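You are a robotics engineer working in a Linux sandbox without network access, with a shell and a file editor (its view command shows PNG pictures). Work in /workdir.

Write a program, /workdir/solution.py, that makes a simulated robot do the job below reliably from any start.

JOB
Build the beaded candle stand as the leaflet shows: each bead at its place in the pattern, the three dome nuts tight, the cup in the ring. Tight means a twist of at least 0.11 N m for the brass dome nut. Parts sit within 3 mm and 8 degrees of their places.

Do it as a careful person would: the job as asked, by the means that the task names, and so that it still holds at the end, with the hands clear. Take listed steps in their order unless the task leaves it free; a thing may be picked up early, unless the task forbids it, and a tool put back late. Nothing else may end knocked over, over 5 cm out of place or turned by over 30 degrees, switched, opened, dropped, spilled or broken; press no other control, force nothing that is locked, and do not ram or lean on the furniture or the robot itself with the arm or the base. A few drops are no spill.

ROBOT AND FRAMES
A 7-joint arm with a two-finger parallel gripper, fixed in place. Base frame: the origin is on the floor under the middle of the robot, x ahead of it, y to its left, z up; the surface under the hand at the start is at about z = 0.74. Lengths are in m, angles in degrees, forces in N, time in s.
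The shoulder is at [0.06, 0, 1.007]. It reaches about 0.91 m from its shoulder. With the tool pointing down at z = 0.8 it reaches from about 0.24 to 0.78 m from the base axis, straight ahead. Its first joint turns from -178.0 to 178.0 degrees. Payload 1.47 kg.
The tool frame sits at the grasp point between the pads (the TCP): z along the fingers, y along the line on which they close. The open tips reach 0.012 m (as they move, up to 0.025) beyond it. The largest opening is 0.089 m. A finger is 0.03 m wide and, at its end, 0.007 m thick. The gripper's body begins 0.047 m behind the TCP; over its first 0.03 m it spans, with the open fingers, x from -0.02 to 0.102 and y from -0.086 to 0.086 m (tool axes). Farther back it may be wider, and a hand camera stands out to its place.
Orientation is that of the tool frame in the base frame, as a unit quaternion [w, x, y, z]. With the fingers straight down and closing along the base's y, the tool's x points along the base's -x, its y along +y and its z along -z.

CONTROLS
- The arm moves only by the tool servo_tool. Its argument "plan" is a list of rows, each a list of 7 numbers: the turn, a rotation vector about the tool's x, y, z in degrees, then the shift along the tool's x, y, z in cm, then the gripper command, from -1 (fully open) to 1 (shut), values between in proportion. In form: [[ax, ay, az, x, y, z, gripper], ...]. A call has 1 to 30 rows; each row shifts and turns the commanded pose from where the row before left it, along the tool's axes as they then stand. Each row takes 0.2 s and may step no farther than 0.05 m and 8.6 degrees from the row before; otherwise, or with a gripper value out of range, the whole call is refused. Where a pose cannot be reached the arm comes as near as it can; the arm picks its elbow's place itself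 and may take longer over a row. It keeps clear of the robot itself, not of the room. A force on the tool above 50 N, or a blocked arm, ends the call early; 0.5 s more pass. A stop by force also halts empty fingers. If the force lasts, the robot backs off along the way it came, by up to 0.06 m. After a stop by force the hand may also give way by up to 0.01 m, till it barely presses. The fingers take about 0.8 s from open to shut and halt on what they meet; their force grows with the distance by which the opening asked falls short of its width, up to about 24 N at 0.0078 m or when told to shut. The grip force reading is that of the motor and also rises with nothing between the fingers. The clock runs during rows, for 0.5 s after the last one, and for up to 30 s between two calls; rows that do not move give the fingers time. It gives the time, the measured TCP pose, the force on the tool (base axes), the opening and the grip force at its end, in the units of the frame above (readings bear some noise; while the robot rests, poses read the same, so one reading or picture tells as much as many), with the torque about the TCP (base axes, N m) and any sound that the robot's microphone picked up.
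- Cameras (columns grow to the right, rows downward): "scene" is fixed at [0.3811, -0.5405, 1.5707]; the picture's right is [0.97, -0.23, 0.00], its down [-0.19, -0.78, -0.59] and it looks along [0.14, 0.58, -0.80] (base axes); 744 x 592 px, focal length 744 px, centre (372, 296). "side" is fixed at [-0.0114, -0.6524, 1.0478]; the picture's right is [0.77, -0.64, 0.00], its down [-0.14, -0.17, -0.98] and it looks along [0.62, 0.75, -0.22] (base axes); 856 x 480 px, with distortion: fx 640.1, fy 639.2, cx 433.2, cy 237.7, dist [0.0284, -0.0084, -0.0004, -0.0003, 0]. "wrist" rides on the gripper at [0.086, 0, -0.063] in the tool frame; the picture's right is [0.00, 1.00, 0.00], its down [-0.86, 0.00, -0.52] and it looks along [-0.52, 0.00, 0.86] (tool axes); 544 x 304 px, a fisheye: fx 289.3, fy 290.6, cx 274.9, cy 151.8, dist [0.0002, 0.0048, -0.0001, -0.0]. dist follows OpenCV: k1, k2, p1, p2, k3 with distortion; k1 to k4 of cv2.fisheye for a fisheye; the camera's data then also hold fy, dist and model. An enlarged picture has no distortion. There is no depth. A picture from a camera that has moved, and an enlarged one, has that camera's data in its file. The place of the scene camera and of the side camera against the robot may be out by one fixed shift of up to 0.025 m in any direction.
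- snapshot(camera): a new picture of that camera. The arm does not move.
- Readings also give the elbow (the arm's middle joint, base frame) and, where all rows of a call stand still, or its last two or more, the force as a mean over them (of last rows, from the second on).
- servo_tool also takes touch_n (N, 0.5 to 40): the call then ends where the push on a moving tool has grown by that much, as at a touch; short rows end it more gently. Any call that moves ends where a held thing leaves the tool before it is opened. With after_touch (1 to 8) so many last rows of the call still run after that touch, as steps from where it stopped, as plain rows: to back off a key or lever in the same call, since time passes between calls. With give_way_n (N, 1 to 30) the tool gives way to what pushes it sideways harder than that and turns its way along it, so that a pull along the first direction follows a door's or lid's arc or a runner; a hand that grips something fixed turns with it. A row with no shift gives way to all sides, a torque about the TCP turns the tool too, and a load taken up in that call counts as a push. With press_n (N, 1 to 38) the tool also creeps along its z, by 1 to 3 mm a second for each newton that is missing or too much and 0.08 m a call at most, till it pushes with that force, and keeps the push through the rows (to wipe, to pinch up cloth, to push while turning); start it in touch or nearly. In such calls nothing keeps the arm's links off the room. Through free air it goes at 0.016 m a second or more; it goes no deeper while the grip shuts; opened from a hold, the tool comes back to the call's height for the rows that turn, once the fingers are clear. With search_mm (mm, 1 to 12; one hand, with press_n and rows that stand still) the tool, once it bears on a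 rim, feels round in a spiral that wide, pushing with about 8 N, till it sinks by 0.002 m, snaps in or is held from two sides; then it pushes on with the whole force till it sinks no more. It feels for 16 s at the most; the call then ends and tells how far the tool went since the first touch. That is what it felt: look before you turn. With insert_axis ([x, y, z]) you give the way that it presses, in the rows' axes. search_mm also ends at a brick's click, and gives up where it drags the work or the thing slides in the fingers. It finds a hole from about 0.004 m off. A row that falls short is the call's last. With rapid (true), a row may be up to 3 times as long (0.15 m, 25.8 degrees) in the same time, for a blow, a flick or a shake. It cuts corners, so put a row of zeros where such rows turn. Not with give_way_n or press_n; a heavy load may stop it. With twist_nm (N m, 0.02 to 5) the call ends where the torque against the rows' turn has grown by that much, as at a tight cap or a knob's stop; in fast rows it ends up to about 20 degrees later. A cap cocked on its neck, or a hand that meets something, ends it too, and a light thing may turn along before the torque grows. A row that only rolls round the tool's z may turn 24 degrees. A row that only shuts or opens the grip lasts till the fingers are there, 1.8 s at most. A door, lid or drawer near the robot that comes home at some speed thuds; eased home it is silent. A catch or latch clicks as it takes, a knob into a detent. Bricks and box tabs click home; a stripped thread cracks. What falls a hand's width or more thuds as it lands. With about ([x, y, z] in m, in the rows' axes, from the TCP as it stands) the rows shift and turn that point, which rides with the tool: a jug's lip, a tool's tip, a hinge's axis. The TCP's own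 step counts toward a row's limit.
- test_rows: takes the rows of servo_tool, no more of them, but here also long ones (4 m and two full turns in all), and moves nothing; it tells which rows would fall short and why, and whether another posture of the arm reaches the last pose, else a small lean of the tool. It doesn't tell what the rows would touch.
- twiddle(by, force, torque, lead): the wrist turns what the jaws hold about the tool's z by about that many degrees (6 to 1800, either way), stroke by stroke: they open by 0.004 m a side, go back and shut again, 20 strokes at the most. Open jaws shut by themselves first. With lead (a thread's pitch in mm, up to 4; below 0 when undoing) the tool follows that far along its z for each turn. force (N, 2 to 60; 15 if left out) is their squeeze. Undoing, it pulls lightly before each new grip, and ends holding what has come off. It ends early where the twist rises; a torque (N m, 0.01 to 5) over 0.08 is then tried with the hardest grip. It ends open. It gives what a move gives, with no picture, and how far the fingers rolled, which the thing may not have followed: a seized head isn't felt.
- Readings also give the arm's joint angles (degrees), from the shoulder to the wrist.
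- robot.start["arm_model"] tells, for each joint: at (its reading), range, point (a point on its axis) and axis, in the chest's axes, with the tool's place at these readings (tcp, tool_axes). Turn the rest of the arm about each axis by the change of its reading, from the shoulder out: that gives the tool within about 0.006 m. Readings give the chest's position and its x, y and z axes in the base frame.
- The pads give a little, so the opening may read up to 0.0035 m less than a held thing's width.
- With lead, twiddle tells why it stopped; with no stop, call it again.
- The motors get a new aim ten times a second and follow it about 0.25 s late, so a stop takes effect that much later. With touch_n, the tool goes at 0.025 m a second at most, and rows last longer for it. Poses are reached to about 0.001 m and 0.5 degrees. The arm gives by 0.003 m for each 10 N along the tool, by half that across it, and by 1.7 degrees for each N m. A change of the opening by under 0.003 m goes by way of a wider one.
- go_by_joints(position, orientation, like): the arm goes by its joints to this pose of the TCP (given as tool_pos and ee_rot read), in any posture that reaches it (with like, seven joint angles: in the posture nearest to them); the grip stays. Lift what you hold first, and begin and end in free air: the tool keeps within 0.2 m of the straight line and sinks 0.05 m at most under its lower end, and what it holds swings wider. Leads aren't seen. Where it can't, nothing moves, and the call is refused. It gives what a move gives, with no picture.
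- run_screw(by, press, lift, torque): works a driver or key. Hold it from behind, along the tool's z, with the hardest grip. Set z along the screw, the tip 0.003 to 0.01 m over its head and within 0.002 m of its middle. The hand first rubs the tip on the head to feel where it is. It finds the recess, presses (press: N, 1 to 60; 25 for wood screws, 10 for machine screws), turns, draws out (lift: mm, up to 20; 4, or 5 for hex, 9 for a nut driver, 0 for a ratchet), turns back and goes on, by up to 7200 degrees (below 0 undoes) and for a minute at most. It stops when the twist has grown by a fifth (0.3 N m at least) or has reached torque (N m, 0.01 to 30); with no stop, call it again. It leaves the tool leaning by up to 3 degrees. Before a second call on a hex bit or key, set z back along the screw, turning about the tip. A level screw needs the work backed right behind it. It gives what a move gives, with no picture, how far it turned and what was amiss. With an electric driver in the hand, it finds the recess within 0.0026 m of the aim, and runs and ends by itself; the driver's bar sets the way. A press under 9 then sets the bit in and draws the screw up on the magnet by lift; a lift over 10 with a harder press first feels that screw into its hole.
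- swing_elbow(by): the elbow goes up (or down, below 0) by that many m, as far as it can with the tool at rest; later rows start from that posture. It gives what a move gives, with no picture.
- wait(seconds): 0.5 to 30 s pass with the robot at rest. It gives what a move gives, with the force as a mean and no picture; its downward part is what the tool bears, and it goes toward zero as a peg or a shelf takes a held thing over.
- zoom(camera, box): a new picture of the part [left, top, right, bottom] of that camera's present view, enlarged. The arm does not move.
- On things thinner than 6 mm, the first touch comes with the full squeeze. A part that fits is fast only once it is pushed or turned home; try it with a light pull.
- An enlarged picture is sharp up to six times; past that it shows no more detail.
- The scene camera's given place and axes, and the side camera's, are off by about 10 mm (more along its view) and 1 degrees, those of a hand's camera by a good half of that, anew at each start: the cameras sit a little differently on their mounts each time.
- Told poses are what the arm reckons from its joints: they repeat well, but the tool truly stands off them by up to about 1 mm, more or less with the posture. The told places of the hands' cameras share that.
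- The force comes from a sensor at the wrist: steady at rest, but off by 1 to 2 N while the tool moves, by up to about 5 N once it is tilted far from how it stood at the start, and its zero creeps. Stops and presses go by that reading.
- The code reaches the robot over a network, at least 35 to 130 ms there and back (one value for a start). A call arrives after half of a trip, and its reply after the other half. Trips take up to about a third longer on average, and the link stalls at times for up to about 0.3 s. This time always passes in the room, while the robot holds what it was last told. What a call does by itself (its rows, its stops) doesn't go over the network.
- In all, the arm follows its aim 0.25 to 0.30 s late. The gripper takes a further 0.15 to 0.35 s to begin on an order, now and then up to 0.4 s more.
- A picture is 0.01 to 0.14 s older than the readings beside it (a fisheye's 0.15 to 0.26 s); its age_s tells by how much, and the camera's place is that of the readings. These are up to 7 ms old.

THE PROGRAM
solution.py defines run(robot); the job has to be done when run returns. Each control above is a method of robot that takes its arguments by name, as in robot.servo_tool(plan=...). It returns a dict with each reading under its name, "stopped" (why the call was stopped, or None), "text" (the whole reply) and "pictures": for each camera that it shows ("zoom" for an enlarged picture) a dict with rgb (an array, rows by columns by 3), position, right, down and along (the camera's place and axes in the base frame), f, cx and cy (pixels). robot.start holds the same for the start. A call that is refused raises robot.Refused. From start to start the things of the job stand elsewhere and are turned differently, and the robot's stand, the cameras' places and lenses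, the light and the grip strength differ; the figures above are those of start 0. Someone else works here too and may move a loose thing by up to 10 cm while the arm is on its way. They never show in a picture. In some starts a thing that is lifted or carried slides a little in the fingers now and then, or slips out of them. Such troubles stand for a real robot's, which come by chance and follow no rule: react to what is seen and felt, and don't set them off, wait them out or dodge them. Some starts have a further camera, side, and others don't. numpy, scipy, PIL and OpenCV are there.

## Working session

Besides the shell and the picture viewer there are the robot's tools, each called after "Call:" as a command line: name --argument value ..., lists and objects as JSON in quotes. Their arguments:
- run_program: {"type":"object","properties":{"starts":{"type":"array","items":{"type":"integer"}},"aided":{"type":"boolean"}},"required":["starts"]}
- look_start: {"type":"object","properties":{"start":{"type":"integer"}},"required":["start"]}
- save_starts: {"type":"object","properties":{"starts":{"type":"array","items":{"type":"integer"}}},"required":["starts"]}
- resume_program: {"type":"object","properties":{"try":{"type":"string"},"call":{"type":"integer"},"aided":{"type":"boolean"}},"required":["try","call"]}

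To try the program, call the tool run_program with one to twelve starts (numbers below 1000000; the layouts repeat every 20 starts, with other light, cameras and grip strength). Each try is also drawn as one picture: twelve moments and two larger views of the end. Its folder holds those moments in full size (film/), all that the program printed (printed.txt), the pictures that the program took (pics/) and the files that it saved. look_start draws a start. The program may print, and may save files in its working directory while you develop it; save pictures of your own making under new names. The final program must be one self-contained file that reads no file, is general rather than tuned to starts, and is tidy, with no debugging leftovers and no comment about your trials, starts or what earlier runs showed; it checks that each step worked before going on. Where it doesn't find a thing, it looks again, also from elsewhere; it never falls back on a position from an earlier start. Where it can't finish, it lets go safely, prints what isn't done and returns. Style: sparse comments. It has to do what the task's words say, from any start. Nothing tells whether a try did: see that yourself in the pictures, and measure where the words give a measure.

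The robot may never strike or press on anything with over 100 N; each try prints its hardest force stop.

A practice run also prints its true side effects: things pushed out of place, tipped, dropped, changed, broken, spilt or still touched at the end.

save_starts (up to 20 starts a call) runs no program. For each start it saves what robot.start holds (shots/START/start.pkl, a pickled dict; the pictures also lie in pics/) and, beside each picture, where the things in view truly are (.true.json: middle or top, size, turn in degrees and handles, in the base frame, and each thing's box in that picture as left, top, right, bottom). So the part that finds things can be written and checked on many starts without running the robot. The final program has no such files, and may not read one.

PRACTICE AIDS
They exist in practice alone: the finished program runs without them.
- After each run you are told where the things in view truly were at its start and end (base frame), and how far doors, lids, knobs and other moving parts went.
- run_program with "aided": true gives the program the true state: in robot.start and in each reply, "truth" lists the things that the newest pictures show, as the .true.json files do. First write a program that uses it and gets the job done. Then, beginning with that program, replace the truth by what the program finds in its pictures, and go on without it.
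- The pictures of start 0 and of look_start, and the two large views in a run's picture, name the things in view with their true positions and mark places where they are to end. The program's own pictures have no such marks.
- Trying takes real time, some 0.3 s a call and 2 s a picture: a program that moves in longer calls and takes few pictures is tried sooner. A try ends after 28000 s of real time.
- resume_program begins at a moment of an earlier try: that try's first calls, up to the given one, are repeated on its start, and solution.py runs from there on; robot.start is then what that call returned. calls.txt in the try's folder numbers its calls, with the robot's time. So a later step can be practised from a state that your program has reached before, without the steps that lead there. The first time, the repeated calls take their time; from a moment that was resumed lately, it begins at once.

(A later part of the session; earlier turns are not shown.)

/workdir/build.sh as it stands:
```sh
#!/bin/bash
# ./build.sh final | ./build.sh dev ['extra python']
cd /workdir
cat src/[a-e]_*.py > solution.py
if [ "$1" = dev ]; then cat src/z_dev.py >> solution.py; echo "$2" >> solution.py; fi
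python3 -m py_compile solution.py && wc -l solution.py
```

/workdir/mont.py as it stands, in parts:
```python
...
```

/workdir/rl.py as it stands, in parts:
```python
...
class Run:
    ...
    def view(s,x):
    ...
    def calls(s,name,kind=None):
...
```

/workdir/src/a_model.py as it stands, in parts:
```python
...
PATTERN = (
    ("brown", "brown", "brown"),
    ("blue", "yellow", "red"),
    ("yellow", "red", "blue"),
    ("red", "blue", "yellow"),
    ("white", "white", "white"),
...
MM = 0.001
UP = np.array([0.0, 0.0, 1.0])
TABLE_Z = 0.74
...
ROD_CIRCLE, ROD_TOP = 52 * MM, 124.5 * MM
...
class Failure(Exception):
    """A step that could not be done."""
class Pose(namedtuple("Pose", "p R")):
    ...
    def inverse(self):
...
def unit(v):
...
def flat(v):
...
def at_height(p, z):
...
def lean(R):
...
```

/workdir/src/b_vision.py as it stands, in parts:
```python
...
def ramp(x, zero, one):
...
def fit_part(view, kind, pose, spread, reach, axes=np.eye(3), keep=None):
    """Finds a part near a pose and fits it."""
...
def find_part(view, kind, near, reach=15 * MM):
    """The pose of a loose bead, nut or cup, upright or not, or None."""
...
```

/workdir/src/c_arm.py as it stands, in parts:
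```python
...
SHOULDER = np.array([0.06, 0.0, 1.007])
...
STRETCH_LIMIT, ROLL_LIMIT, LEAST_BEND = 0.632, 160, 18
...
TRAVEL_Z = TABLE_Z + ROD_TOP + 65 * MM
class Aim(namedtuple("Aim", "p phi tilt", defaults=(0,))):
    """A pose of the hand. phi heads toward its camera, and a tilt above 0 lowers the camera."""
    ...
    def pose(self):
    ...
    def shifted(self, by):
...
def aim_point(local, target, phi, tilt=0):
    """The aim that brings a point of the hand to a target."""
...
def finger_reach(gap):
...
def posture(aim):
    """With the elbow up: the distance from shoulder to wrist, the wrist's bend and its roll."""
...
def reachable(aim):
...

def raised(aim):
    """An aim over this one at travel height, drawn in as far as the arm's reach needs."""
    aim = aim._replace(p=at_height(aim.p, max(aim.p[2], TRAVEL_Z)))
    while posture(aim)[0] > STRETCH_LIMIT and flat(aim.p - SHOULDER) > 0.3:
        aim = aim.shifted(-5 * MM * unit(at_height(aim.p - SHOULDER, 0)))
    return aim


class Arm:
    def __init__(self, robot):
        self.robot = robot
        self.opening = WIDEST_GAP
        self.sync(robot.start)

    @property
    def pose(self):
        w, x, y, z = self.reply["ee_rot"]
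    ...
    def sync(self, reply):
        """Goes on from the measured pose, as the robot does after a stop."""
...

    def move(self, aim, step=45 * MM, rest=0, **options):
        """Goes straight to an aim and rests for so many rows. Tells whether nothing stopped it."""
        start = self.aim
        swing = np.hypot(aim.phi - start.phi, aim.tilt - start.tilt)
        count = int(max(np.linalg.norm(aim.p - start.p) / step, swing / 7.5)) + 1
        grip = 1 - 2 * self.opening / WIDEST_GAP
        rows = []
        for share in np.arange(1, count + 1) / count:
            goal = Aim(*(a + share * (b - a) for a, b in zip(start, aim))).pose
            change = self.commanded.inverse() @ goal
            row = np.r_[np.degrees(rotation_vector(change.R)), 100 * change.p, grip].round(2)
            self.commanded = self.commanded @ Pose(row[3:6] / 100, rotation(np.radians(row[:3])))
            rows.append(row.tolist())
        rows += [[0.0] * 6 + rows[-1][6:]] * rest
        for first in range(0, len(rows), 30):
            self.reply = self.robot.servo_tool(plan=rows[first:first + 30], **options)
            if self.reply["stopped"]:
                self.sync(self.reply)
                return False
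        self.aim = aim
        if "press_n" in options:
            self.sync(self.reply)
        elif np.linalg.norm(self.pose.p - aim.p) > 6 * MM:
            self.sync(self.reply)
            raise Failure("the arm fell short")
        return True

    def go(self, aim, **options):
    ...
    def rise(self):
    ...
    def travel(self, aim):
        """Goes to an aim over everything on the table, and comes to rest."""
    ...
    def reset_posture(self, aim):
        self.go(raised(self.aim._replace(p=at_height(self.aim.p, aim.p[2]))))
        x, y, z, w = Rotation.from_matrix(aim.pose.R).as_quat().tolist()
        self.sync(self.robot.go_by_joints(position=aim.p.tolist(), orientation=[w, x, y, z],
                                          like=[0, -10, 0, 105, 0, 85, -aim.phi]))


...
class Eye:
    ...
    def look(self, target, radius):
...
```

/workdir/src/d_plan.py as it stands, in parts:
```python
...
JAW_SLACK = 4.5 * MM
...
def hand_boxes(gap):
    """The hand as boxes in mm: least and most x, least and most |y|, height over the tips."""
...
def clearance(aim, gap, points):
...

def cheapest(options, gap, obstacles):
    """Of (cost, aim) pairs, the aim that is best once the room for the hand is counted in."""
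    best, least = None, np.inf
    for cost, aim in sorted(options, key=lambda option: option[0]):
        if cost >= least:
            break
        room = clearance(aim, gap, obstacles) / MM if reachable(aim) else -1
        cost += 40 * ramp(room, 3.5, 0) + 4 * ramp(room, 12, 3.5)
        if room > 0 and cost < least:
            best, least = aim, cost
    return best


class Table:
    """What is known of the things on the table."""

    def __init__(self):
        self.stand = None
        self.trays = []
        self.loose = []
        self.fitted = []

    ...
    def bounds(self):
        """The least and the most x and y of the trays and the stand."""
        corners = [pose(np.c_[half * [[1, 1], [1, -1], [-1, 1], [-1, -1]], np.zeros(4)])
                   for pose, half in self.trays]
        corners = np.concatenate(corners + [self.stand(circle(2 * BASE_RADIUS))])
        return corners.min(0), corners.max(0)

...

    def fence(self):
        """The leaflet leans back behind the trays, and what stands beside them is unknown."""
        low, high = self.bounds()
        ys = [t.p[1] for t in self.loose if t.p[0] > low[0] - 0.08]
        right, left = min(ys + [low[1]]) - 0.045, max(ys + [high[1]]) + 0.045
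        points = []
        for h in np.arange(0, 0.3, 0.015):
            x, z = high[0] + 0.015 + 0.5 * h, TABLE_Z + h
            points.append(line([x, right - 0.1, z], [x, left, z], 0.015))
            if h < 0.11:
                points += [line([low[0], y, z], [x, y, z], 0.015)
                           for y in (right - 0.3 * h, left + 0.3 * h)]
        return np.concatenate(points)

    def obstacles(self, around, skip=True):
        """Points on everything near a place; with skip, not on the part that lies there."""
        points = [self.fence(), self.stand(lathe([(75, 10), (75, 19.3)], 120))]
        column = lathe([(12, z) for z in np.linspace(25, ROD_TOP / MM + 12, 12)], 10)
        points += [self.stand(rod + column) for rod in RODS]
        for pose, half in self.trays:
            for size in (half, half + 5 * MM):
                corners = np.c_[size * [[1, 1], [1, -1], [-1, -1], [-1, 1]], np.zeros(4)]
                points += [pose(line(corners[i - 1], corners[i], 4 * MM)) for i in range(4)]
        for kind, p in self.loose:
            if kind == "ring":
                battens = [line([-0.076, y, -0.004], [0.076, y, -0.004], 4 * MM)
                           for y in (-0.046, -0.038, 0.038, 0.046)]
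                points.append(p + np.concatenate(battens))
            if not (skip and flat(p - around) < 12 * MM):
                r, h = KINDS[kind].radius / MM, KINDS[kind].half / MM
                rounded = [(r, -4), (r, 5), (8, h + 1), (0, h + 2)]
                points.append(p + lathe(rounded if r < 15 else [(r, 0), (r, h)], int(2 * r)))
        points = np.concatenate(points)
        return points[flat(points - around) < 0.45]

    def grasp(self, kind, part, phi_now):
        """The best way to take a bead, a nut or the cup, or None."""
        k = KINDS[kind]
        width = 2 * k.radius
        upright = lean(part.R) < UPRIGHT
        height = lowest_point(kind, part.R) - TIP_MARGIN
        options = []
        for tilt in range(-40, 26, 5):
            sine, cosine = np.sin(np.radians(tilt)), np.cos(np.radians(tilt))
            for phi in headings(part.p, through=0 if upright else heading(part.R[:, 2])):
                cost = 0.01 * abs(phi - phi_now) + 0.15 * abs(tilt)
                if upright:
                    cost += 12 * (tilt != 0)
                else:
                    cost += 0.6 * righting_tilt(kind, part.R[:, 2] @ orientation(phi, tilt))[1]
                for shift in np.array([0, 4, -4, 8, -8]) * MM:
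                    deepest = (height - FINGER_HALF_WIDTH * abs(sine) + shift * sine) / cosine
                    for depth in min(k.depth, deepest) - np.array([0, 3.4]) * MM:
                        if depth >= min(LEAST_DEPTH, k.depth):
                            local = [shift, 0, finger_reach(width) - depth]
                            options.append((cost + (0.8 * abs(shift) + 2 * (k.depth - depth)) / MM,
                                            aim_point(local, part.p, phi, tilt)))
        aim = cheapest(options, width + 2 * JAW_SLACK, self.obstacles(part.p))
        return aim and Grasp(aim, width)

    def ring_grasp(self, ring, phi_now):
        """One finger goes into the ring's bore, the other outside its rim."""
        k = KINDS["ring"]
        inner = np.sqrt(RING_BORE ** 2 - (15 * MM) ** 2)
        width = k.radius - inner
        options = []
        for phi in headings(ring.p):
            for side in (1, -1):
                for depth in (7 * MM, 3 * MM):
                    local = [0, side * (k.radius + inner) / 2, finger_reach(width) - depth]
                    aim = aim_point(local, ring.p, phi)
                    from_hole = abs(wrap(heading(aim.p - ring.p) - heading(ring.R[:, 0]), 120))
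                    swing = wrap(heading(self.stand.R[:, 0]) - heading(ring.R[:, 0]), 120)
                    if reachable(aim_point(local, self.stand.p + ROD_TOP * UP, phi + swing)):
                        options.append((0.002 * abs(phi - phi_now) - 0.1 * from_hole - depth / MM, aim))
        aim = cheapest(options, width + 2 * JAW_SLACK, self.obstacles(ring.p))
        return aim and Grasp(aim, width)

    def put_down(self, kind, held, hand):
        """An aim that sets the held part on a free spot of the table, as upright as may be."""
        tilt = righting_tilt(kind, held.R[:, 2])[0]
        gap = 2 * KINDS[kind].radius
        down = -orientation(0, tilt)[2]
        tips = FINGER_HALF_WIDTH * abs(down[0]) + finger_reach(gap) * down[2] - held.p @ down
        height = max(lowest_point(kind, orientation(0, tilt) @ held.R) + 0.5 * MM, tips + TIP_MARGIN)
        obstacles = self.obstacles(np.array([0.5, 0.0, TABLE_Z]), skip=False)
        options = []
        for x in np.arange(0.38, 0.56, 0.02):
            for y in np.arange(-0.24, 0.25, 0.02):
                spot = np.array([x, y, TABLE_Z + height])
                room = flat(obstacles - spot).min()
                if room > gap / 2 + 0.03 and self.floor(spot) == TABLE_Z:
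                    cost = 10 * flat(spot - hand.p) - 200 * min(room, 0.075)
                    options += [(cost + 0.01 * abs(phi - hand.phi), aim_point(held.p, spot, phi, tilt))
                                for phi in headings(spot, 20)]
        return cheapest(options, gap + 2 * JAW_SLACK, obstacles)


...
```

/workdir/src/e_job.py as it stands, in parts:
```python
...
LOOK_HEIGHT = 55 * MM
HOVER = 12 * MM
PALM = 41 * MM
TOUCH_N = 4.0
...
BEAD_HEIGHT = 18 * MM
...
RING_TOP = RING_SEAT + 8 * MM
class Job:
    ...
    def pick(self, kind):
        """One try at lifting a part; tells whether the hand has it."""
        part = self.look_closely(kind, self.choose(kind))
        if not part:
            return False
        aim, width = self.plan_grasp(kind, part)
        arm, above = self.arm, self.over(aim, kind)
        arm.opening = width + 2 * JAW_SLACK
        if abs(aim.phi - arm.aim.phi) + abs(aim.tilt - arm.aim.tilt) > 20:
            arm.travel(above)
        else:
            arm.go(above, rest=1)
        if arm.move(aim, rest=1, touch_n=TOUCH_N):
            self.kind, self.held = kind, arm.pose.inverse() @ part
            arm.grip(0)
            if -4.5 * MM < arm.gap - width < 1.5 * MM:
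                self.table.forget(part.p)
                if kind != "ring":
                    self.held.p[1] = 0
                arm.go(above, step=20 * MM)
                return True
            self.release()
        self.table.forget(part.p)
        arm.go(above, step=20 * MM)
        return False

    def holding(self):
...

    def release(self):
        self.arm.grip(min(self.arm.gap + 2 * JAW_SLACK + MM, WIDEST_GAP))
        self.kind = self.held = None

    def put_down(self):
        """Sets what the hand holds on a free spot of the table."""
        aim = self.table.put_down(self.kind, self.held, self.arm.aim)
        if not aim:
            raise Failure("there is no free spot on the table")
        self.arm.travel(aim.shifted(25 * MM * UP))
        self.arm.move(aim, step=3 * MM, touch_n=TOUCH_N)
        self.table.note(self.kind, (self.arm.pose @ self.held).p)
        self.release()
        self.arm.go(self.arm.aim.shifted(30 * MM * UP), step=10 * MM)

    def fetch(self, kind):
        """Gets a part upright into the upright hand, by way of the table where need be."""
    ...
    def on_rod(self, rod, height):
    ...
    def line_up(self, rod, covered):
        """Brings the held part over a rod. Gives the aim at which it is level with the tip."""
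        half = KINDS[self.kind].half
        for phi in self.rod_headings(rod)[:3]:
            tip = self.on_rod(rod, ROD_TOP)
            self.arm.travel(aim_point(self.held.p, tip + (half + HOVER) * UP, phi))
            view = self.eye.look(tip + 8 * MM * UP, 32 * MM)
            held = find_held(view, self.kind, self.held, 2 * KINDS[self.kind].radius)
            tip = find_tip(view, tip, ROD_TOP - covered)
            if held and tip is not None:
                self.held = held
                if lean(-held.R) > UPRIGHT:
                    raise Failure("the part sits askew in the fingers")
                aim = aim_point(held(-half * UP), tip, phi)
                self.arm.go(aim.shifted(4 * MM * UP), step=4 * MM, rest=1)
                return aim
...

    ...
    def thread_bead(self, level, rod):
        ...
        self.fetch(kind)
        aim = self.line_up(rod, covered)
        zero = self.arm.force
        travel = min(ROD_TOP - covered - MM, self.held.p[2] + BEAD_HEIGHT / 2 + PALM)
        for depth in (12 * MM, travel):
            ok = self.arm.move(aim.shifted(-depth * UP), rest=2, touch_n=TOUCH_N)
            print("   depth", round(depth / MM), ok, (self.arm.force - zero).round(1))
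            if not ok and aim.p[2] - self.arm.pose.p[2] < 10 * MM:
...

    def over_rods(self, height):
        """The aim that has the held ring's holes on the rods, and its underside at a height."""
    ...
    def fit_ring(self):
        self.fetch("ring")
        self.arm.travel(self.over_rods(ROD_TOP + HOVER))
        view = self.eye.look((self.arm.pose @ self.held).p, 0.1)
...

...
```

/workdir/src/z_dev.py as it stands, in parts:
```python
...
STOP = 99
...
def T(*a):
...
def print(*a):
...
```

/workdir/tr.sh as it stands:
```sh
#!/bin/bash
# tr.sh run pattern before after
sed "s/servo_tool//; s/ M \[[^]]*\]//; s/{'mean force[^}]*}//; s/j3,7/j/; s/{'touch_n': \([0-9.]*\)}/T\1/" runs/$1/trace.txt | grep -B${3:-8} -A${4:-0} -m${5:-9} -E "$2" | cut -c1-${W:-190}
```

View /workdir/tmp/a.png

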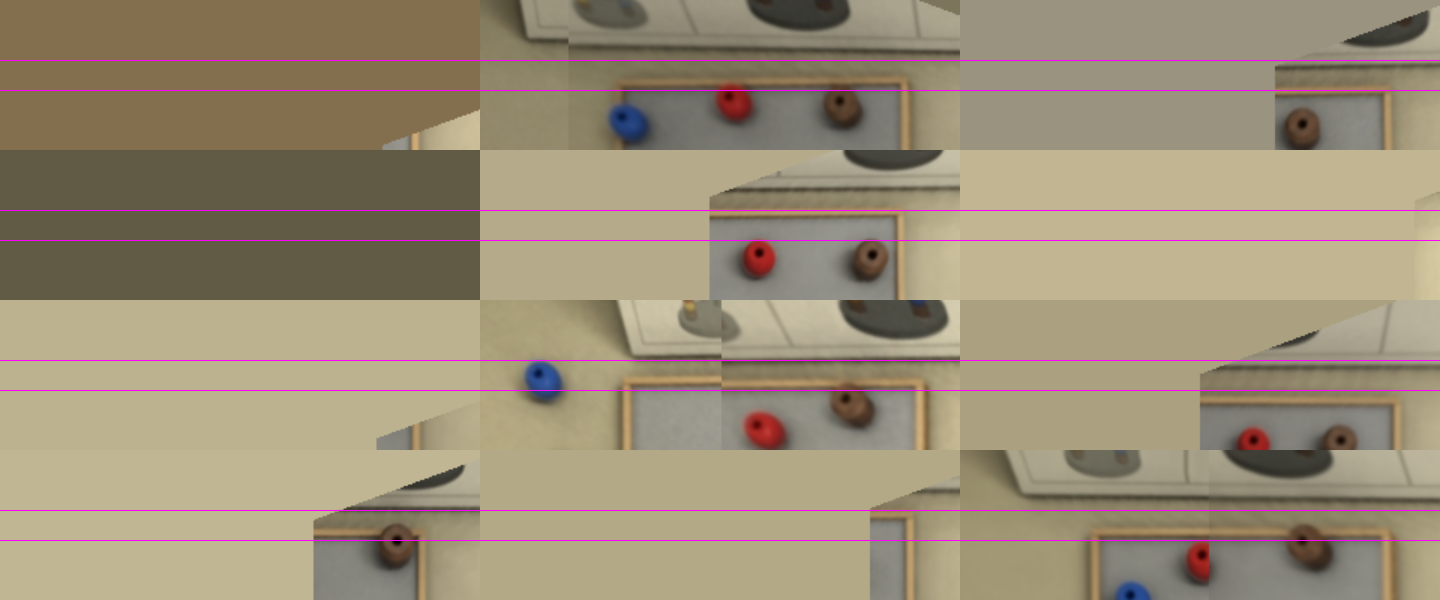

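```bash
cd /workdir; cat > ed.py <<'E'
def sub(f,*pairs):
    import glob
    p=glob.glob(f'/workdir/src/{f}_*.py')[0]; s=open(p).read()
    for a,b in zip(pairs[::2],pairs[1::2]):
        if isinstance(a,tuple):
            i=s.index(a[0]); j=s.index(a[1],i) if a[1] else len(s); s=s[:i]+b+s[j:]
        else:
            assert s.count(a)==1,(s.count(a),a); s=s.replace(a,b)
    open(p,'w').write(s)
E
python3 - <<'E'
from ed import sub
sub('c',('def raised(aim):','class Arm:'),'''def drawn_in(aim):
    """The aim, brought toward the shoulder as far as the arm's reach needs."""
    while posture(aim)[0] > STRETCH_LIMIT + 3 * MM and flat(aim.p - SHOULDER) > 0.3:
        aim = aim.shifted(-2 * MM * unit(at_height(aim.p - SHOULDER, 0)))
    return aim


def raised(aim, z=TRAVEL_Z):
    return drawn_in(aim._replace(p=at_height(aim.p, max(aim.p[2], z))))


''',
'goal = Aim(*(a + share * (b - a) for a, b in zip(start, aim))).pose','goal = drawn_in(Aim(*(a + share * (b - a) for a, b in zip(start, aim)))).pose',
'def move(self, aim, step=45 * MM, rest=0, **options):','def move(self, aim, step=None, rest=0, **options):',
'''        start = self.aim
''','''        start = self.aim
        step = step or (40 * MM if self.opening else 25 * MM)
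''',
'self.go(raised(self.aim._replace(p=at_height(self.aim.p, aim.p[2]))))','self.go(raised(self.aim, aim.p[2]))')
sub('d',('def cheapest(','class Table:'),'',
('    def fence(self):','    def obstacles('),'''    def trespass(self, aim, gap):
        """A cost for reaching toward the leaflet that leans behind the trays, or beside them."""
        corners = hand_boxes(gap)[:, [[0, 3, 4], [1, 3, 4]]].reshape(-1, 3)
        corners = np.r_[corners * [1, 1, -1], corners * [1, -1, -1]] + finger_reach(gap) * UP
        x, y, h = (aim.pose(corners) - TABLE_Z * UP).T
        low, high = self.bounds()
        behind = (x - high[0] - 12 * MM - 0.55 * h).max()
        beside = (np.maximum(low[1] - y, y - high[1]) - 40 * MM - 0.2 * h).max()
        return (4 * max(behind, 0) + 0.15 * max(beside, 0)) / MM

    def cheapest(self, options, gap, obstacles):
        """Of (cost, aim) pairs, the aim that is best once the room for the hand is counted in."""
        best, least = None, np.inf
        for cost, aim in sorted(options, key=lambda option: option[0]):
            if cost >= least:
                break
            room = clearance(aim, gap, obstacles) / MM if reachable(aim) else -1
            if room > 0:
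                cost += 40 * ramp(room, 3.5, 0) + 4 * ramp(room, 12, 3.5) + self.trespass(aim, gap)
                if cost < least:
                    best, least = aim, cost
        return best

''','[self.fence(), self.stand(','[self.stand(',
'aim = cheapest(options, width + 2 * JAW_SLACK, self.obstacles(part.p))','aim = self.cheapest(options, width + 2 * JAW_SLACK, self.obstacles(part.p))',
'aim = cheapest(options, width + 2 * JAW_SLACK, self.obstacles(ring.p))','aim = self.cheapest(options, width + 2 * JAW_SLACK, self.obstacles(ring.p))',
'return cheapest(','return self.cheapest(')
sub('e','HOVER = 12 * MM','HOVER = 17 * MM',
'''    def release(self):''','''    def carry(self, aim):
        self.arm.travel(aim)
        if not self.holding():
            raise Failure("the part slipped out of the fingers")

    def lower(self, z):
        """Feels the way straight down to a height, giving way at touches. Tells what is left."""
        for force in (TOUCH_N, 1.5 * TOUCH_N, 1.5 * TOUCH_N):
            goal = self.arm.aim._replace(p=at_height(self.arm.aim.p, z))
            if self.arm.move(goal, step=4 * MM, touch_n=force) or self.arm.pose.p[2] < z + 2 * MM:
                break
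        if not self.holding():
            raise Failure("the part slipped out of the fingers")
        return self.arm.pose.p[2] - z

    def release(self):''',
'self.arm.travel(aim.shifted(25 * MM * UP))','self.carry(aim.shifted(25 * MM * UP))',
'self.arm.travel(aim_point(self.held.p, tip + (half + HOVER) * UP, phi))','self.carry(aim_point(self.held.p, tip + (half + HOVER) * UP, phi))',
'view = self.eye.look(tip + 8 * MM * UP, 32 * MM)','view = self.eye.look(tip + 12 * MM * UP, 30 * MM)',
('        zero = self.arm.force\n        travel','        self.release()\n        place'),'''        travel = min(ROD_TOP - covered - MM, self.held.p[2] + BEAD_HEIGHT / 2 + PALM)
        if self.lower(aim.p[2] - travel) > travel - 12 * MM:
            raise Failure("the bead did not go onto the rod")
''',
'self.arm.travel(self.over_rods(ROD_TOP + HOVER))','self.carry(self.over_rods(ROD_TOP + HOVER))')
E
cat > t22.py <<'E'
from rl import *
# residual statistics for model tuning: fitted height minus known height, close looks
for name in sys.argv[1:] if (sys:=__import__('sys')) else 0:
    r=Run(name); D={}
    for a,o in r.calls('find_part'):
        v=a[0]
        if v.hand.p[2]<0.9:
            o=find_part(*a)
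            if o and lean(o.R)<5: D.setdefault(a[1],[]).append(round(100*(o.p[2]-a[2][2])/(v.camera.p[2]-a[2][2]),1))
    print(name,D)
E
python3 t22.py 009_start0 009_start10; grep "== step 1[12]" runs/009_start*/trace.txt; ./build.sh dev 'RESUME=("009_start10",12)'
```

```text
009_start0 {'brown': [1.8, 1.6, 2.1, 1.6, 1.8, 1.7], 'blue': [0.0, -1.5, -0.3, -1.4, -1.5], 'yellow': [0.2, 0.8], 'red': [0.5, 0.5, 0.1]}
009_start10 {'brown': [1.6, 1.7, 1.5, 1.7], 'blue': [-2.1, -1.9, 0.3], 'yellow': [0.5, 0.8], 'red': [0.6, 0.3, 0.1]}
runs/009_start0/trace.txt:== step 11 red bead on the front right rod call 358
runs/009_start10/trace.txt:== step 11 red bead on the front right rod call 285
runs/009_start10/trace.txt:== step 12 blue bead on the front left rod call 303
1392 solution.py
```

Call:
resume_program --try "009_start10" --call 302

```text
start 10: the program ran to its end; ended at 651 s after 157 calls; force stops 0; side effects: none; picture: runs/010_start10/film.png
truly, at the start (base frame, m): brown wooden bead middle [0.756, 0.128, 0.757], turned 165.0 degrees; brown wooden bead middle [0.4, 0.149, 0.749], turned -129.0 degrees; brown wooden bead middle [0.632, 0.185, 0.757], turned -90.0 degrees; red round bead middle [0.578, 0.102, 0.757], turned 179.0 degrees; yellow round bead middle [0.511, 0.325, 0.749], turned -81.0 degrees; blue round bead middle [0.543, 0.306, 0.751], turned 6.0 degrees; blue round bead middle [0.686, 0.242, 0.757], turned -90.0 degrees; red round bead middle [0.74, 0.185, 0.757], turned -90.0 degrees; yellow round bead middle [0.524, 0.128, 0.757], turned -90.0 degrees; yellow round bead middle [0.601, 0.226, 0.757], turned 34.0 degrees; blue round bead middle [0.776, 0.338, 0.749], turned -123.0 degrees; red round bead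 middle [0.678, 0.109, 0.757], turned 96.0 degrees; white faceted bead middle [0.632, 0.128, 0.757], turned -90.0 degrees; white faceted bead middle [0.686, 0.185, 0.757], turned -90.0 degrees; white faceted bead middle [0.714, 0.323, 0.749], turned 46.0 degrees; wooden top ring middle [0.692, -0.22, 0.762], turned -90.0 degrees
truly, at the end (base frame, m): brown wooden bead middle [0.659, -0.02, 0.768], turned -7.0 degrees; brown wooden bead middle [0.58, -0.065, 0.768], turned -22.0 degrees; brown wooden bead middle [0.58, 0.025, 0.768], turned -73.0 degrees; red round bead middle [0.658, -0.02, 0.786], turned 89.0 degrees; yellow round bead middle [0.658, -0.02, 0.822], turned -80.0 degrees; blue round bead middle [0.58, -0.064, 0.786], turned 104.0 degrees; blue round bead middle [0.658, -0.02, 0.804], turned -160.0 degrees; red round bead middle [0.58, -0.065, 0.822], turned 100.0 degrees; yellow round bead middle [0.58, 0.026, 0.786], turned -95.0 degrees; yellow round bead middle [0.58, -0.065, 0.804], turned 34.0 degrees; blue round bead middle [0.581, 0.025, 0.822], turned -44.0 degrees; red round bead middle [0.58, 0.025, 0.804], turned 7.0 degrees; white faceted bead middle [0.581, -0.065, 0.84], turned -160.0 degrees; white faceted bead middle [0.581, 0.025, 0.84], turned -90.0 degrees; white faceted bead middle [0.659, -0.02, 0.84], turned 158.0 degrees; wooden top ring middle [0.607, -0.02, 0.853], turned -90.0 degrees
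white bead on the front right rod: the bead did not go onto the rod
```

```bash
cd /workdir; tail -2 runs/009_start10/calls.txt; head -3 runs/010_start10/calls.txt; tail -2 runs/010_start10/calls.txt; ./tr.sh 010_start10 "did not go" 9 0; ./tr.sh 010_start10 "== step 17" 0 30; grep -E "find_held|find_tip|sits" runs/010_start10/trace.txt | sed 's/(pic\([0-9]*\), \([a-z]*\).*) ->/\1 \2/' | cut -c1-130
```

```text
302 409.9 s servo_tool
303 409.9 s zoom
1 0.1 s snapshot
2 1.2 s servo_tool
3 6.3 s go_by_joints
458 649.5 s servo_tool
459 650.6 s servo_tool
360  4  t 500.1 [0.6308, 0.127, 0.9287] phi 70.2 tilt 0.1 F [-0.5, -0.2, -1.2] gap 0.0228 27.5 j -1.6 -58.1  
361  10  t 502.6 [0.5805, -0.065, 0.9294] phi 0.2 tilt -0.3 F [-0.6, 0.1, -0.7] gap 0.0228 28.1 j -16.0 -10.0  
362  3  t 503.8 [0.5804, -0.0644, 0.9083] phi -0.3 tilt 0.1 F [-0.7, 0.0, -0.6] gap 0.0228 28.0 j -15.8 -9.9  
   find_held (pic363, white, [-0.      0.      0.0179] lean 179.9 to -163 yaw 69.5) -> [ 0.0002 -0.0002  0.0172] lean 179.6 to -112 yaw 69.3 [0.88 0.4  0.96 0.   0.  ]
   find_tip (pic363, [ 0.5802 -0.0651  0.8645], 0.03319999999999999) -> [ 0.5795 -0.0649  0.8645] [0.95]
364  5  t 505.4 [0.5793, -0.0651, 0.895] phi 0.2 tilt 0.0 F [-0.8, 0.0, -0.7] gap 0.0228 27.5 j -15.6 -10.7  
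365  10 T4.0 t 506.7 [0.5799, -0.0651, 0.8889] phi 0.2 tilt 0.0 F [-1.1, 0.0, -0.2] gap 0.0228 28.1 j -15.5 -10.8 stopped in row 4: the force on the tool changed by as much as was asked; the
366  8 T6.0 t 507.8 [0.5798, -0.0651, 0.8888] phi 0.2 tilt 0.0 F [-1.5, 0.1, 0.0] gap 0.0228 28.0 j -15.4 -10.8 stopped in row 3: the force on the tool changed by as much as was asked; the c
367  8 T6.0 t 508.8 [0.5796, -0.0653, 0.8884] phi 0.3 tilt 0.2 F [-1.4, 0.2, -0.3] gap 0.0228 27.5 j -15.3 -11.3 stopped in row 2: the force on the tool changed by as much as was asked; the 
## white bead on the front right rod: the bead did not go onto the rod
== step 17 ring call 445
446  12  t 628.0 [0.6487, -0.2198, 0.9293] phi 90.1 tilt -0.2 F [-0.9, -0.1, -0.5] gap 0.0564 0.1 j -10.4 -114.1  
447  4  t 629.4 [0.6486, -0.2199, 0.8875] phi 89.9 tilt -0.2 F [-1.0, -0.1, -0.5] gap 0.0564 0.1 j -9.9 -114.1  
   find_ring (pic448, [ 0.6911 -0.22    0.762 ]) -> [ 0.6913 -0.2197  0.7629] lean 0.7 to -62 yaw -0.0 [0.89 0.89 0.93 0.94 0.94]
   find_part (pic448, white, [ 0.6159 -0.1925  0.757 ]) -> None [0.69 0.   0.   0.   0.  ]
449  2  t 630.8 [0.6485, -0.2197, 0.8886] phi 89.9 tilt -0.2 F [-0.9, -0.2, -0.5] gap 0.0564 0.0 j -9.9 -114.0  
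450  4 T4.0 t 636.0 [0.649, -0.2199, 0.7782] phi 89.9 tilt -0.2 F [-0.8, -0.1, -0.7] gap 0.0564 0.0 j -9.6 -115.4  
451  1  t 637.7 [0.6489, -0.2199, 0.7784] phi 89.9 tilt -0.2 F [-0.9, 0.1, -0.3] gap 0.0473 27.8 j -9.6 -115.4  
452  6  t 639.4 [0.6492, -0.2196, 0.8883] phi 89.9 tilt -0.2 F [-0.7, 0.1, -1.4] gap 0.0473 27.0 j -9.9 -114.0  
453  2  t 640.4 [0.6483, -0.2194, 0.9291] phi 89.9 tilt -0.1 F [-0.9, -0.1, -1.6] gap 0.0473 27.0 j -9.8 -113.6  
454  9  t 642.8 [0.5637, -0.0206, 0.9288] phi 89.9 tilt -0.0 F [-0.7, -0.2, -1.2] gap 0.0473 27.3 j -4.0 -92.8  
455  4  t 644.1 [0.564, -0.0205, 0.8999] phi 89.9 tilt -0.0 F [-0.6, -0.1, -1.0] gap 0.0473 27.2 j -3.9 -92.9  
   find_held (pic456, ring, [0.0002 0.0423 0.0153] lean 179.4 to 144 yaw 90.0) -> [-0.0003  0.0423  0.0155] lean 179.9 to 101 yaw 90.2 [0.87 0.7  0.96 0.65 0.93]
457  5  t 645.8 [0.5635, -0.0206, 0.8878] phi 90.4 tilt -0.0 F [-0.4, -0.1, -1.2] gap 0.0473 26.8 j -3.8 -93.5  
458  12 T4.0 t 648.3 [0.5647, -0.0196, 0.8748] phi 90.4 tilt -0.0 F [-1.4, 0.0, -0.2] gap 0.0473 27.2 j -3.7 -93.3 stopped in row 10: the force on the tool changed by as much as was asked; t
##    ring False [-1.   0.1  1. ]
459  1  t 649.5 [0.5647, -0.0197, 0.8748] phi 90.4 tilt -0.0 F [-0.9, 0.1, -0.6] gap 0.0571 0.1 j -3.7 -93.3  
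460  2  t 650.6 [0.5644, -0.0197, 0.9296] phi 90.4 tilt -0.0 F [-0.9, 0.1, -0.4] gap 0.0571 0.1 j -3.6 -93.0  
   find_held 329 blue [-0.0001 -0.0002  0.0175] lean 179.0 to 177 yaw -17.2 [0.8  0.56 0.  ]
   find_tip 329  [0.5798 0.0249 0.8645] [0.97]
   sits 335 blue ([0.5797 0.0246 0.822 ] lean 0.4 to 161 yaw 0.4, [0.8703 0.5755 0.    ], 0.5334363561544458)
##    sits True
   find_held 346 yellow [ 0.0003 -0.0002  0.0166] lean 178.2 to -165 yaw 1.2 [0.87 0.63 0.  ]
   find_tip 346  [ 0.6576 -0.0198  0.8645] [0.96]
   sits 352 yellow ([ 0.658  -0.02    0.8229] lean 0.3 to 21 yaw 0.5, [0.9254 0.3782 0.    ], 0.5175302018825795)
##    sits True
   find_held 363 white [ 0.0002 -0.0002  0.0172] lean 179.6 to -112 yaw 69.3 [0.88 0.4  0.96 0.   0.  ]
   find_tip 363  [ 0.5795 -0.0649  0.8645] [0.95]
   find_held 385 white [ 0.0003 -0.0002  0.0172] lean 179.4 to -99 yaw -20.7 [0.88 0.36 0.95 0.   0.  ]
   find_tip 385  [ 0.5796 -0.0649  0.8645] [0.95]
   sits 393 white ([ 0.5797 -0.0649  0.8393] lean 0.1 to 114 yaw 20.0, [0.8712 0.468  0.6579 0.     0.    ], 0.7536039475151608)
##    sits True
   find_held 404 white [ 0.0007 -0.0002  0.0172] lean 179.2 to 122 yaw -29.9 [0.93 0.31 0.96 0.   0.  ]
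   find_tip 404  [0.5796 0.025  0.8645] [0.92]
   sits 410 white ([0.5794 0.025  0.8394] lean 0.2 to 128 yaw -0.2, [0.8478 0.3498 0.643  0.     0.    ], 0.6727321087722075)
##    sits True
   find_held 439 white [-0.0004 -0.0001  0.0174] lean 179.6 to -157 yaw -127.8 [0.89 0.42 0.96 0.   0.  ]
   find_tip 439  [ 0.6577 -0.0198  0.8645] [0.83]
   sits 445 white ([ 0.6571 -0.0201  0.8399] lean 0.3 to 131 yaw 7.9, [0.9372 0.4536 0.5902 0.     0.    ], 0.7466814117695708)
##    sits True
   find_held 456 ring [-0.0003  0.0423  0.0155] lean 179.9 to 101 yaw 90.2 [0.87 0.7  0.96 0.65 0.93]
```

```bash
cd /workdir; grep -m1 "^365" runs/010_start10/trace.txt | cut -c150-
cat > tmp/x1.py <<'E'
RESUME=("010_start10",18); STOP=18
_steps=Job.steps
def steps2(s):
    yield from list(_steps(s))[:18]
    yield "x", None, ()
Job.steps=steps2
def AFTER(s):
    s.fetch("nut")
    aim = s.line_up(0, RING_TOP)
    T('aim', aim)
    s.arm.move(aim.shifted(-8*MM*UP), step=1*MM, touch_n=3)
    T('depth', (aim.p[2]-s.arm.pose.p[2])/MM)
    s.eye.look(s.on_rod(0,ROD_TOP),0.03)
    for i in range(3):
        r = s.robot.twiddle(by=1080, lead=0.8, torque=0.14)
        s.arm.sync(r); s.eye.look(s.on_rod(0,ROD_TOP),0.03)
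        if r['stopped']: break
    s.arm.opening=0.035; s.arm.rise(); s.arm.go(s.arm.aim,rest=1)
    s.eye.look(s.on_rod(0,ROD_TOP),0.03)
E
./build.sh dev "$(cat tmp/x1.py)"
```

```text
-15.5 -10.8 stopped in row 4: the force on the tool changed by as much as was asked; the commanded pose now lies on the row's line, as far along as the tool got {'stopped in row 4': "the force on the tool changed by as much as was asked; the commanded pose now lies on the row's line, as far along as the tool got"}
1410 solution.py
```

Call:
resume_program --try "010_start10" --call 459

```text
start 10: the program ran to its end; ended at 826 s after 24 calls; force stops 0; side effects: none; picture: runs/011_start10/film.png
truly, at the start (base frame, m): brown wooden bead middle [0.756, 0.128, 0.757], turned 165.0 degrees; brown wooden bead middle [0.4, 0.149, 0.749], turned -129.0 degrees; brown wooden bead middle [0.632, 0.185, 0.757], turned -90.0 degrees; red round bead middle [0.578, 0.102, 0.757], turned 179.0 degrees; yellow round bead middle [0.511, 0.325, 0.749], turned -81.0 degrees; blue round bead middle [0.543, 0.306, 0.751], turned 6.0 degrees; blue round bead middle [0.686, 0.242, 0.757], turned -90.0 degrees; red round bead middle [0.74, 0.185, 0.757], turned -90.0 degrees; yellow round bead middle [0.524, 0.128, 0.757], turned -90.0 degrees; yellow round bead middle [0.601, 0.226, 0.757], turned 34.0 degrees; blue round bead middle [0.776, 0.338, 0.749], turned -123.0 degrees; red round bead middle [0.678, 0.109, 0.757], turned 96.0 degrees; white faceted bead middle [0.632, 0.128, 0.757], turned -90.0 degrees; white faceted bead middle [0.686, 0.185, 0.757], turned -90.0 degrees; white faceted bead middle [0.714, 0.323, 0.749], turned 46.0 degrees; wooden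 top ring middle [0.692, -0.22, 0.762], turned -90.0 degrees
truly, at the end (base frame, m): brown wooden bead middle [0.657, -0.022, 0.768], turned -6.0 degrees; brown wooden bead middle [0.58, -0.067, 0.768], turned -21.0 degrees; brown wooden bead middle [0.579, 0.022, 0.768], turned -71.0 degrees; red round bead middle [0.657, -0.021, 0.786], turned 91.0 degrees; yellow round bead middle [0.657, -0.021, 0.822], turned -79.0 degrees; blue round bead middle [0.58, -0.067, 0.786], turned 106.0 degrees; blue round bead middle [0.657, -0.021, 0.804], turned -159.0 degrees; red round bead middle [0.579, -0.067, 0.822], turned 106.0 degrees; yellow round bead middle [0.579, 0.022, 0.786], turned -92.0 degrees; yellow round bead middle [0.579, -0.067, 0.804], turned 39.0 degrees; blue round bead middle [0.578, 0.022, 0.822], turned -40.0 degrees; red round bead middle [0.578, 0.023, 0.804], turned 9.0 degrees; white faceted bead middle [0.579, -0.067, 0.84], turned -147.0 degrees; white faceted bead middle [0.686, 0.185, 0.757], turned -90.0 degrees; white faceted bead middle [0.714, 0.323, 0.749], turned 46.0 degrees; wooden top ring middle [0.692, -0.22, 0.762], turned -90.0 degrees
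```

```bash
cd /workdir; W=900 ./tr.sh 011_start10 "find_held" 8 30; python3 mont.py tmp/a.png 3 0.9 $(ls runs/011_start10/pics/*zoom.png | tail -5)
```

```text
   find_part (pic464, nut, [ 0.3994 -0.1008  0.749 ]) -> [ 0.4001 -0.1021  0.748 ] lean 0.0 to 4 yaw 19.9 [0.76]
465  2  t 656.8 [0.3997, -0.1009, 0.8225] phi 89.6 tilt 0.1 F [-0.9, 0.2, -0.7] gap 0.0295 0.1 j -16.7 -103.4  
466  3 T4.0 t 659.8 [0.4005, -0.1016, 0.7672] phi 90.2 tilt 0.1 F [-0.8, 0.0, -0.5] gap 0.0295 0.0 j -16.5 -108.4  
467  1  t 661.1 [0.4004, -0.1016, 0.7672] phi 90.2 tilt 0.1 F [-0.8, 0.0, -0.4] gap 0.0208 28.4 j -16.5 -108.4  
468  3  t 662.3 [0.4001, -0.1016, 0.8218] phi 90.2 tilt 0.1 F [-0.7, -0.1, -1.0] gap 0.0208 27.7 j -16.8 -104.0  
469  5  t 663.8 [0.3999, -0.1013, 0.9294] phi 90.1 tilt 0.2 F [-0.7, 0.1, -1.1] gap 0.0208 28.5 j -14.9 -101.4  
470  12  t 666.8 [0.5805, -0.0651, 0.93] phi -0.1 tilt -0.2 F [-0.4, 0.0, -0.6] gap 0.0208 27.9 j -8.4 -8.6  
471  3  t 668.0 [0.5798, -0.0653, 0.9086] phi 0.1 tilt -0.2 F [-0.4, 0.0, -0.9] gap 0.0208 28.0 j -8.2 -9.0  
   find_held (pic472, nut, [0.0002 0.     0.0182] lean 179.8 to -110 yaw 70.2) -> [-0.0007 -0.0001  0.0185] lean 178.6 to -8 yaw 90.8 [0.76]
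   find_tip (pic472, [ 0.5802 -0.0651  0.8645], 0.007199999999999984) -> [ 0.5798 -0.0651  0.8645] [0.96]
473  5  t 669.6 [0.5802, -0.0651, 0.8959] phi 0.1 tilt -0.1 F [-0.7, -0.1, -1.0] gap 0.0208 27.6 j -8.1 -9.1  
aim Aim(p=array([ 0.5807, -0.0652,  0.892 ]), phi=np.float64(0.025426175180413162), tilt=0)
474  13 T3 t 672.0 [0.5799, -0.0666, 0.8887] phi 0.1 tilt -0.1 F [-3.6, -0.8, 0.1] gap 0.0208 28.2 j -8.1 -9.3 stopped in row 9: the force on the tool changed by as much as was asked; the commanded pose now lies on the row's line, as far along as the tool got {'stopped in row 9': "the force on the tool changed by as much as was asked; the commanded pose now lies on the row's line, as far along as the tool got"}
depth 3.3136599194283356
476 twiddle 0 {'by': 1080, 'lead': 0.8, 'torque': 0.14} t 733.6 [0.5799, -0.0672, 0.886] phi -170.4 tilt -0.4 F [-0.5, 0.2, -0.6] gap 0.0316 0.0 j -24.5 156.4  
   TEXT clock: 733.6
tool_pos: [0.5799, -0.0672, 0.886]
ee_rot: [-0.004, -0.084, 0.996, 0.006]
ft_force: [-0.5, 0.2, -0.6]
mean force: [-0.47, 0.14, -0.61]
ft_torque: [-0.05, -0.08, 0.01]
finger_gap: 0.0316
finger_force: 0.0
joint angles: [15.0, 17.0, -24.5, 110.8, 9.2, 54.6, 156.4]
elbow: [0.193, 0.013, 1.2731]
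chest position: [-0.0, -0.0, 1.007]
chest axes: [[1.0, 0.0, 0.0], [0.0, 1.0, 0.0], [0.0, 0.0, 1.0]]
fingers rolled: 1070.0
strokes: 7
478 twiddle 0 {'by': 1080, 'lead': 0.8, 'torque': 0.14} t 803.4 [0.5793, -0.0674, 0.8845] phi -171.2 tilt 0.1 F [-0.1, -0.2, -0.6] gap 0.0316 0.0 j -23.7 157.5  
   TEXT clock: 803.4
tool_pos: [0.5793, -0.0674, 0.8845]
ee_rot: [0.001, -0.077, 0.997, 0.004]
ft_force: [-0.1, -0.2, -0.6]
mean force: [-0.18, -0.27, -0.68]
ft_torque: [0.02, -0.01, 0.0]
finger_gap: 0.0316
finger_force: 0.0
joint angles: [14.4, 16.5, -23.7, 111.7, 8.8, 53.4, 157.5]
```

View /workdir/tmp/a.png

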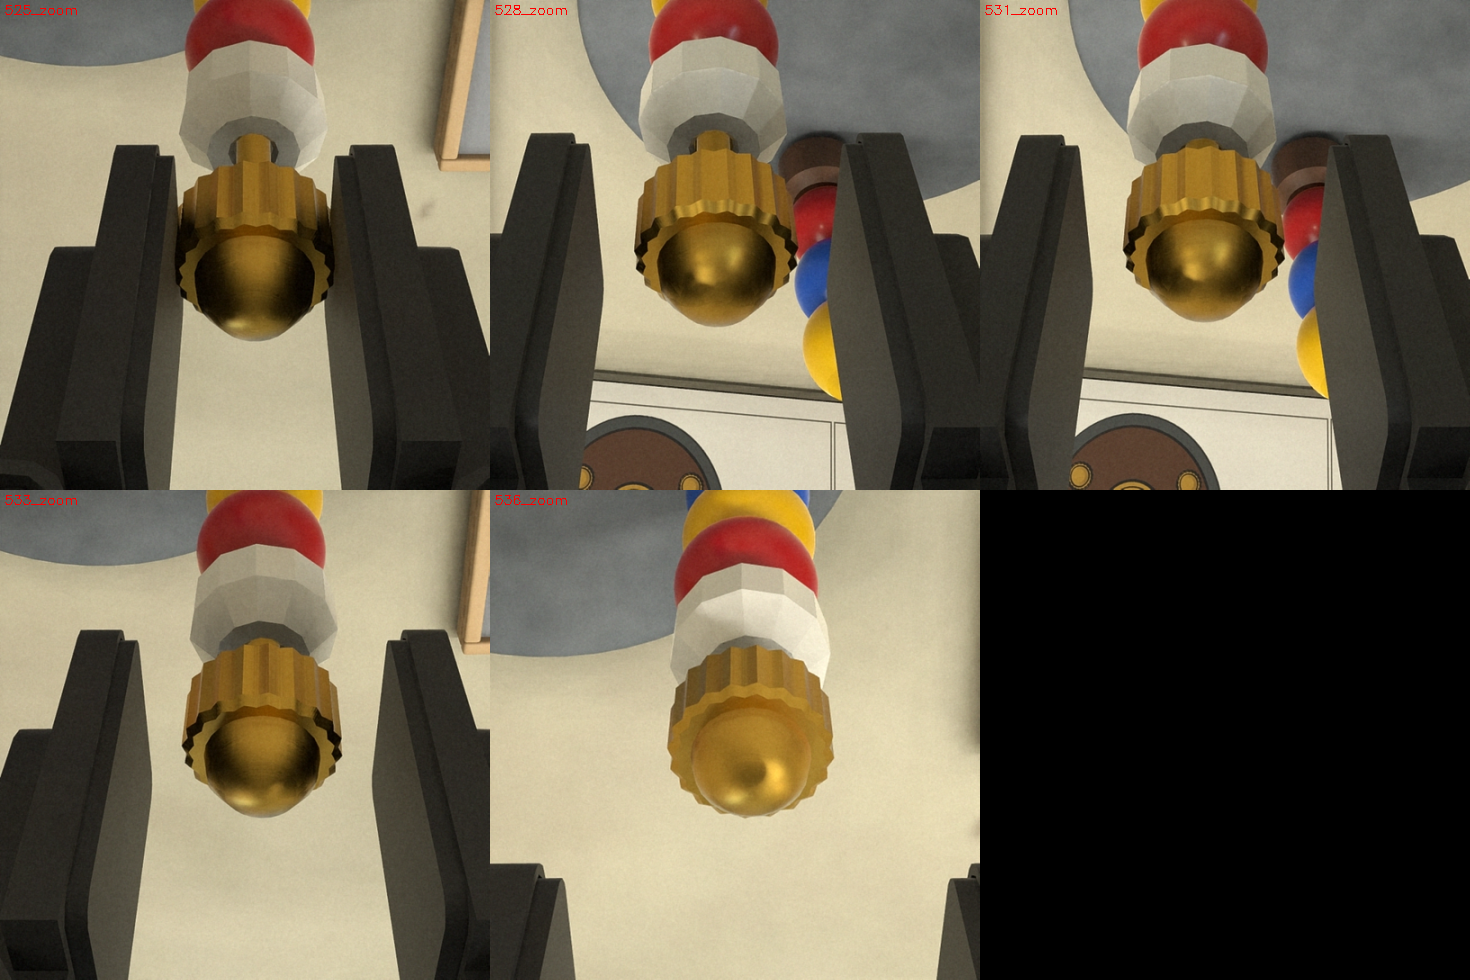

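```bash
cd /workdir; sed -n '/^480/,$p' runs/011_start10/trace.txt | grep -v -E "^(chest|elbow|ee_rot|joint|finger_|mean)" | cut -c1-400; diff <(cut -d' ' -f1,2,4 runs/010_start10/calls.txt) <(cut -d' ' -f1,2,4 runs/011_start10/calls.txt) | head -4; for n in 300 364 366 370 400 459; do sed -n ${n}p runs/010_start10/calls.txt; sed -n ${n}p runs/011_start10/calls.txt; done | paste - -; head -5 runs/011_start10/trace.txt | cut -c1-150
```

```text
480 twiddle 0 {'by': 1080, 'lead': 0.8, 'torque': 0.14} t 823.6 [0.5794, -0.0677, 0.8847] phi -2.6 tilt 0.1 F [-0.1, -0.3, -0.6] M [0.04, -0.01, 0.02] gap 0.0316 0.0 j3,7 -3.2 -6.5 the twist at the wrist rose to the torque asked for {'mean force': [-0.12, -0.21, -0.65], 'fingers rolled': 2.0, 'strokes': 2}
   TEXT clock: 823.6
tool_pos: [0.5794, -0.0677, 0.8847]
ft_force: [-0.1, -0.3, -0.6]
ft_torque: [0.04, -0.01, 0.02]
fingers rolled: 2.0
strokes: 2
stopped: the twist at the wrist rose to the torque asked for
482 servo_tool 2  t 824.6 [0.5789, -0.0678, 0.9298] phi -2.6 tilt -0.2 F [-0.3, -0.4, -0.6] M [0.07, -0.05, 0.02] gap 0.0348 0.1 j3,7 -3.4 -5.5  
483 servo_tool 2  t 825.6 [0.5798, -0.0674, 0.929] phi -2.6 tilt 0.5 F [-0.1, -0.3, -0.6] M [0.04, -0.02, 0.02] gap 0.0348 0.1 j3,7 -3.4 -5.3  
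364c364
< 364 506.7 servo_tool
---
> 364 506.8 servo_tool
300 407.6 s servo_tool	300 407.6 s servo_tool
364 506.7 s servo_tool	364 506.8 s servo_tool
366 508.8 s servo_tool	366 508.9 s servo_tool
370 516.1 s servo_tool	370 516.1 s servo_tool
400 556.2 s servo_tool	400 556.5 s servo_tool
459 650.6 s servo_tool	459 652.3 s servo_tool
462 servo_tool 5  t 653.9 [0.3994, -0.1002, 0.9298] phi 90.1 tilt 0.0 F [-0.9, 0.0, -0.4] M [-0.01, -0.13, 0.01] gap 0.0496 0.1 j3,7 -14.5 -101.5  
463 servo_tool 5  t 655.5 [0.3987, -0.1016, 0.8224] phi 89.6 tilt 0.1 F [-0.7, 0.0, -0.5] M [-0.02, -0.11, 0.01] gap 0.0496 0.2 j3,7 -16.7 -103.4  {'m
   find_part (pic464, nut, [ 0.3994 -0.1008  0.749 ]) -> [ 0.4001 -0.1021  0.748 ] lean 0.0 to 4 yaw 19.9 [0.76]
465 servo_tool 2  t 656.8 [0.3997, -0.1009, 0.8225] phi 89.6 tilt 0.1 F [-0.9, 0.2, -0.7] M [-0.04, -0.13, 0.01] gap 0.0295 0.1 j3,7 -16.7 -103.4  
466 servo_tool 3 {'touch_n': 4.0} t 659.8 [0.4005, -0.1016, 0.7672] phi 90.2 tilt 0.1 F [-0.8, 0.0, -0.5] M [-0.02, -0.12, 0.0] gap 0.0295 0.0 j3,7 -1
```

```bash
cd /workdir; sed -n '/^478/,/^480/p' runs/011_start10/trace.txt | grep -v -E "^(chest|elbow|ee_rot|joint|finger_|mean|ft_)" | cut -c1-420 | head -7; grep -E "^47[3-9]|^480" runs/011_start10/calls.txt; cat > t23.py <<'E'
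from rl import *
r=Run('011_start10')
for n in sorted(r.v)[-6:]:
    v=r.view(n); f=fit_part(v,'nut',Pose(np.array([0.5795,-0.067,0.868 if n>472 else .89]),np.eye(3)),(5,5,5,2,2,1),6*MM)
    print(n,f.pose.p.round(4),round(lean(f.pose.R),1),f.support, (v.hand.inverse()@f.pose).p.round(4))
E
python3 t23.py
```

```text
478 twiddle 0 {'by': 1080, 'lead': 0.8, 'torque': 0.14} t 803.4 [0.5793, -0.0674, 0.8845] phi -171.2 tilt 0.1 F [-0.1, -0.2, -0.6] M [0.02, -0.01, 0.0] gap 0.0316 0.0 j3,7 -23.7 157.5  {'mean force': [-0.18, -0.27, -0.68], 'fingers rolled': 1080.0, 'strokes': 7}
   TEXT clock: 803.4
tool_pos: [0.5793, -0.0674, 0.8845]
fingers rolled: 1080.0
strokes: 7
480 twiddle 0 {'by': 1080, 'lead': 0.8, 'torque': 0.14} t 823.6 [0.5794, -0.0677, 0.8847] phi -2.6 tilt 0.1 F [-0.1, -0.3, -0.6] M [0.04, -0.01, 0.02] gap 0.0316 0.0 j3,7 -3.2 -6.5 the twist at the wrist rose to the torque asked for {'mean force': [-0.12, -0.21, -0.65], 'fingers rolled': 2.0, 'strokes': 2}
473 672.0 s servo_tool
474 672.1 s zoom
475 733.6 s twiddle
476 733.6 s zoom
477 803.4 s twiddle
478 803.4 s zoom
479 823.6 s twiddle
480 823.7 s zoom
472 [ 0.579  -0.0652  0.89  ] 1.4 [0.70782169] [-0.0008 -0.0001  0.0186]
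475 [ 0.5787 -0.0666  0.8704] 3.7 [0.76612402] [-0.0012 -0.0001  0.0183]
477 [ 0.5798 -0.0671  0.869 ] 5.9 [0.7782229] [-0.     -0.0001  0.017 ]
479 [ 0.579  -0.0674  0.867 ] 6.5 [0.81037658] [ 0.0003 -0.0002  0.0175]
481 [ 0.579  -0.0673  0.867 ] 6.7 [0.81189791] [-0.0003 -0.0002  0.0177]
484 [ 0.5792 -0.0672  0.8669] 4.8 [0.85920176] [-0.     -0.0005  0.0621]
```

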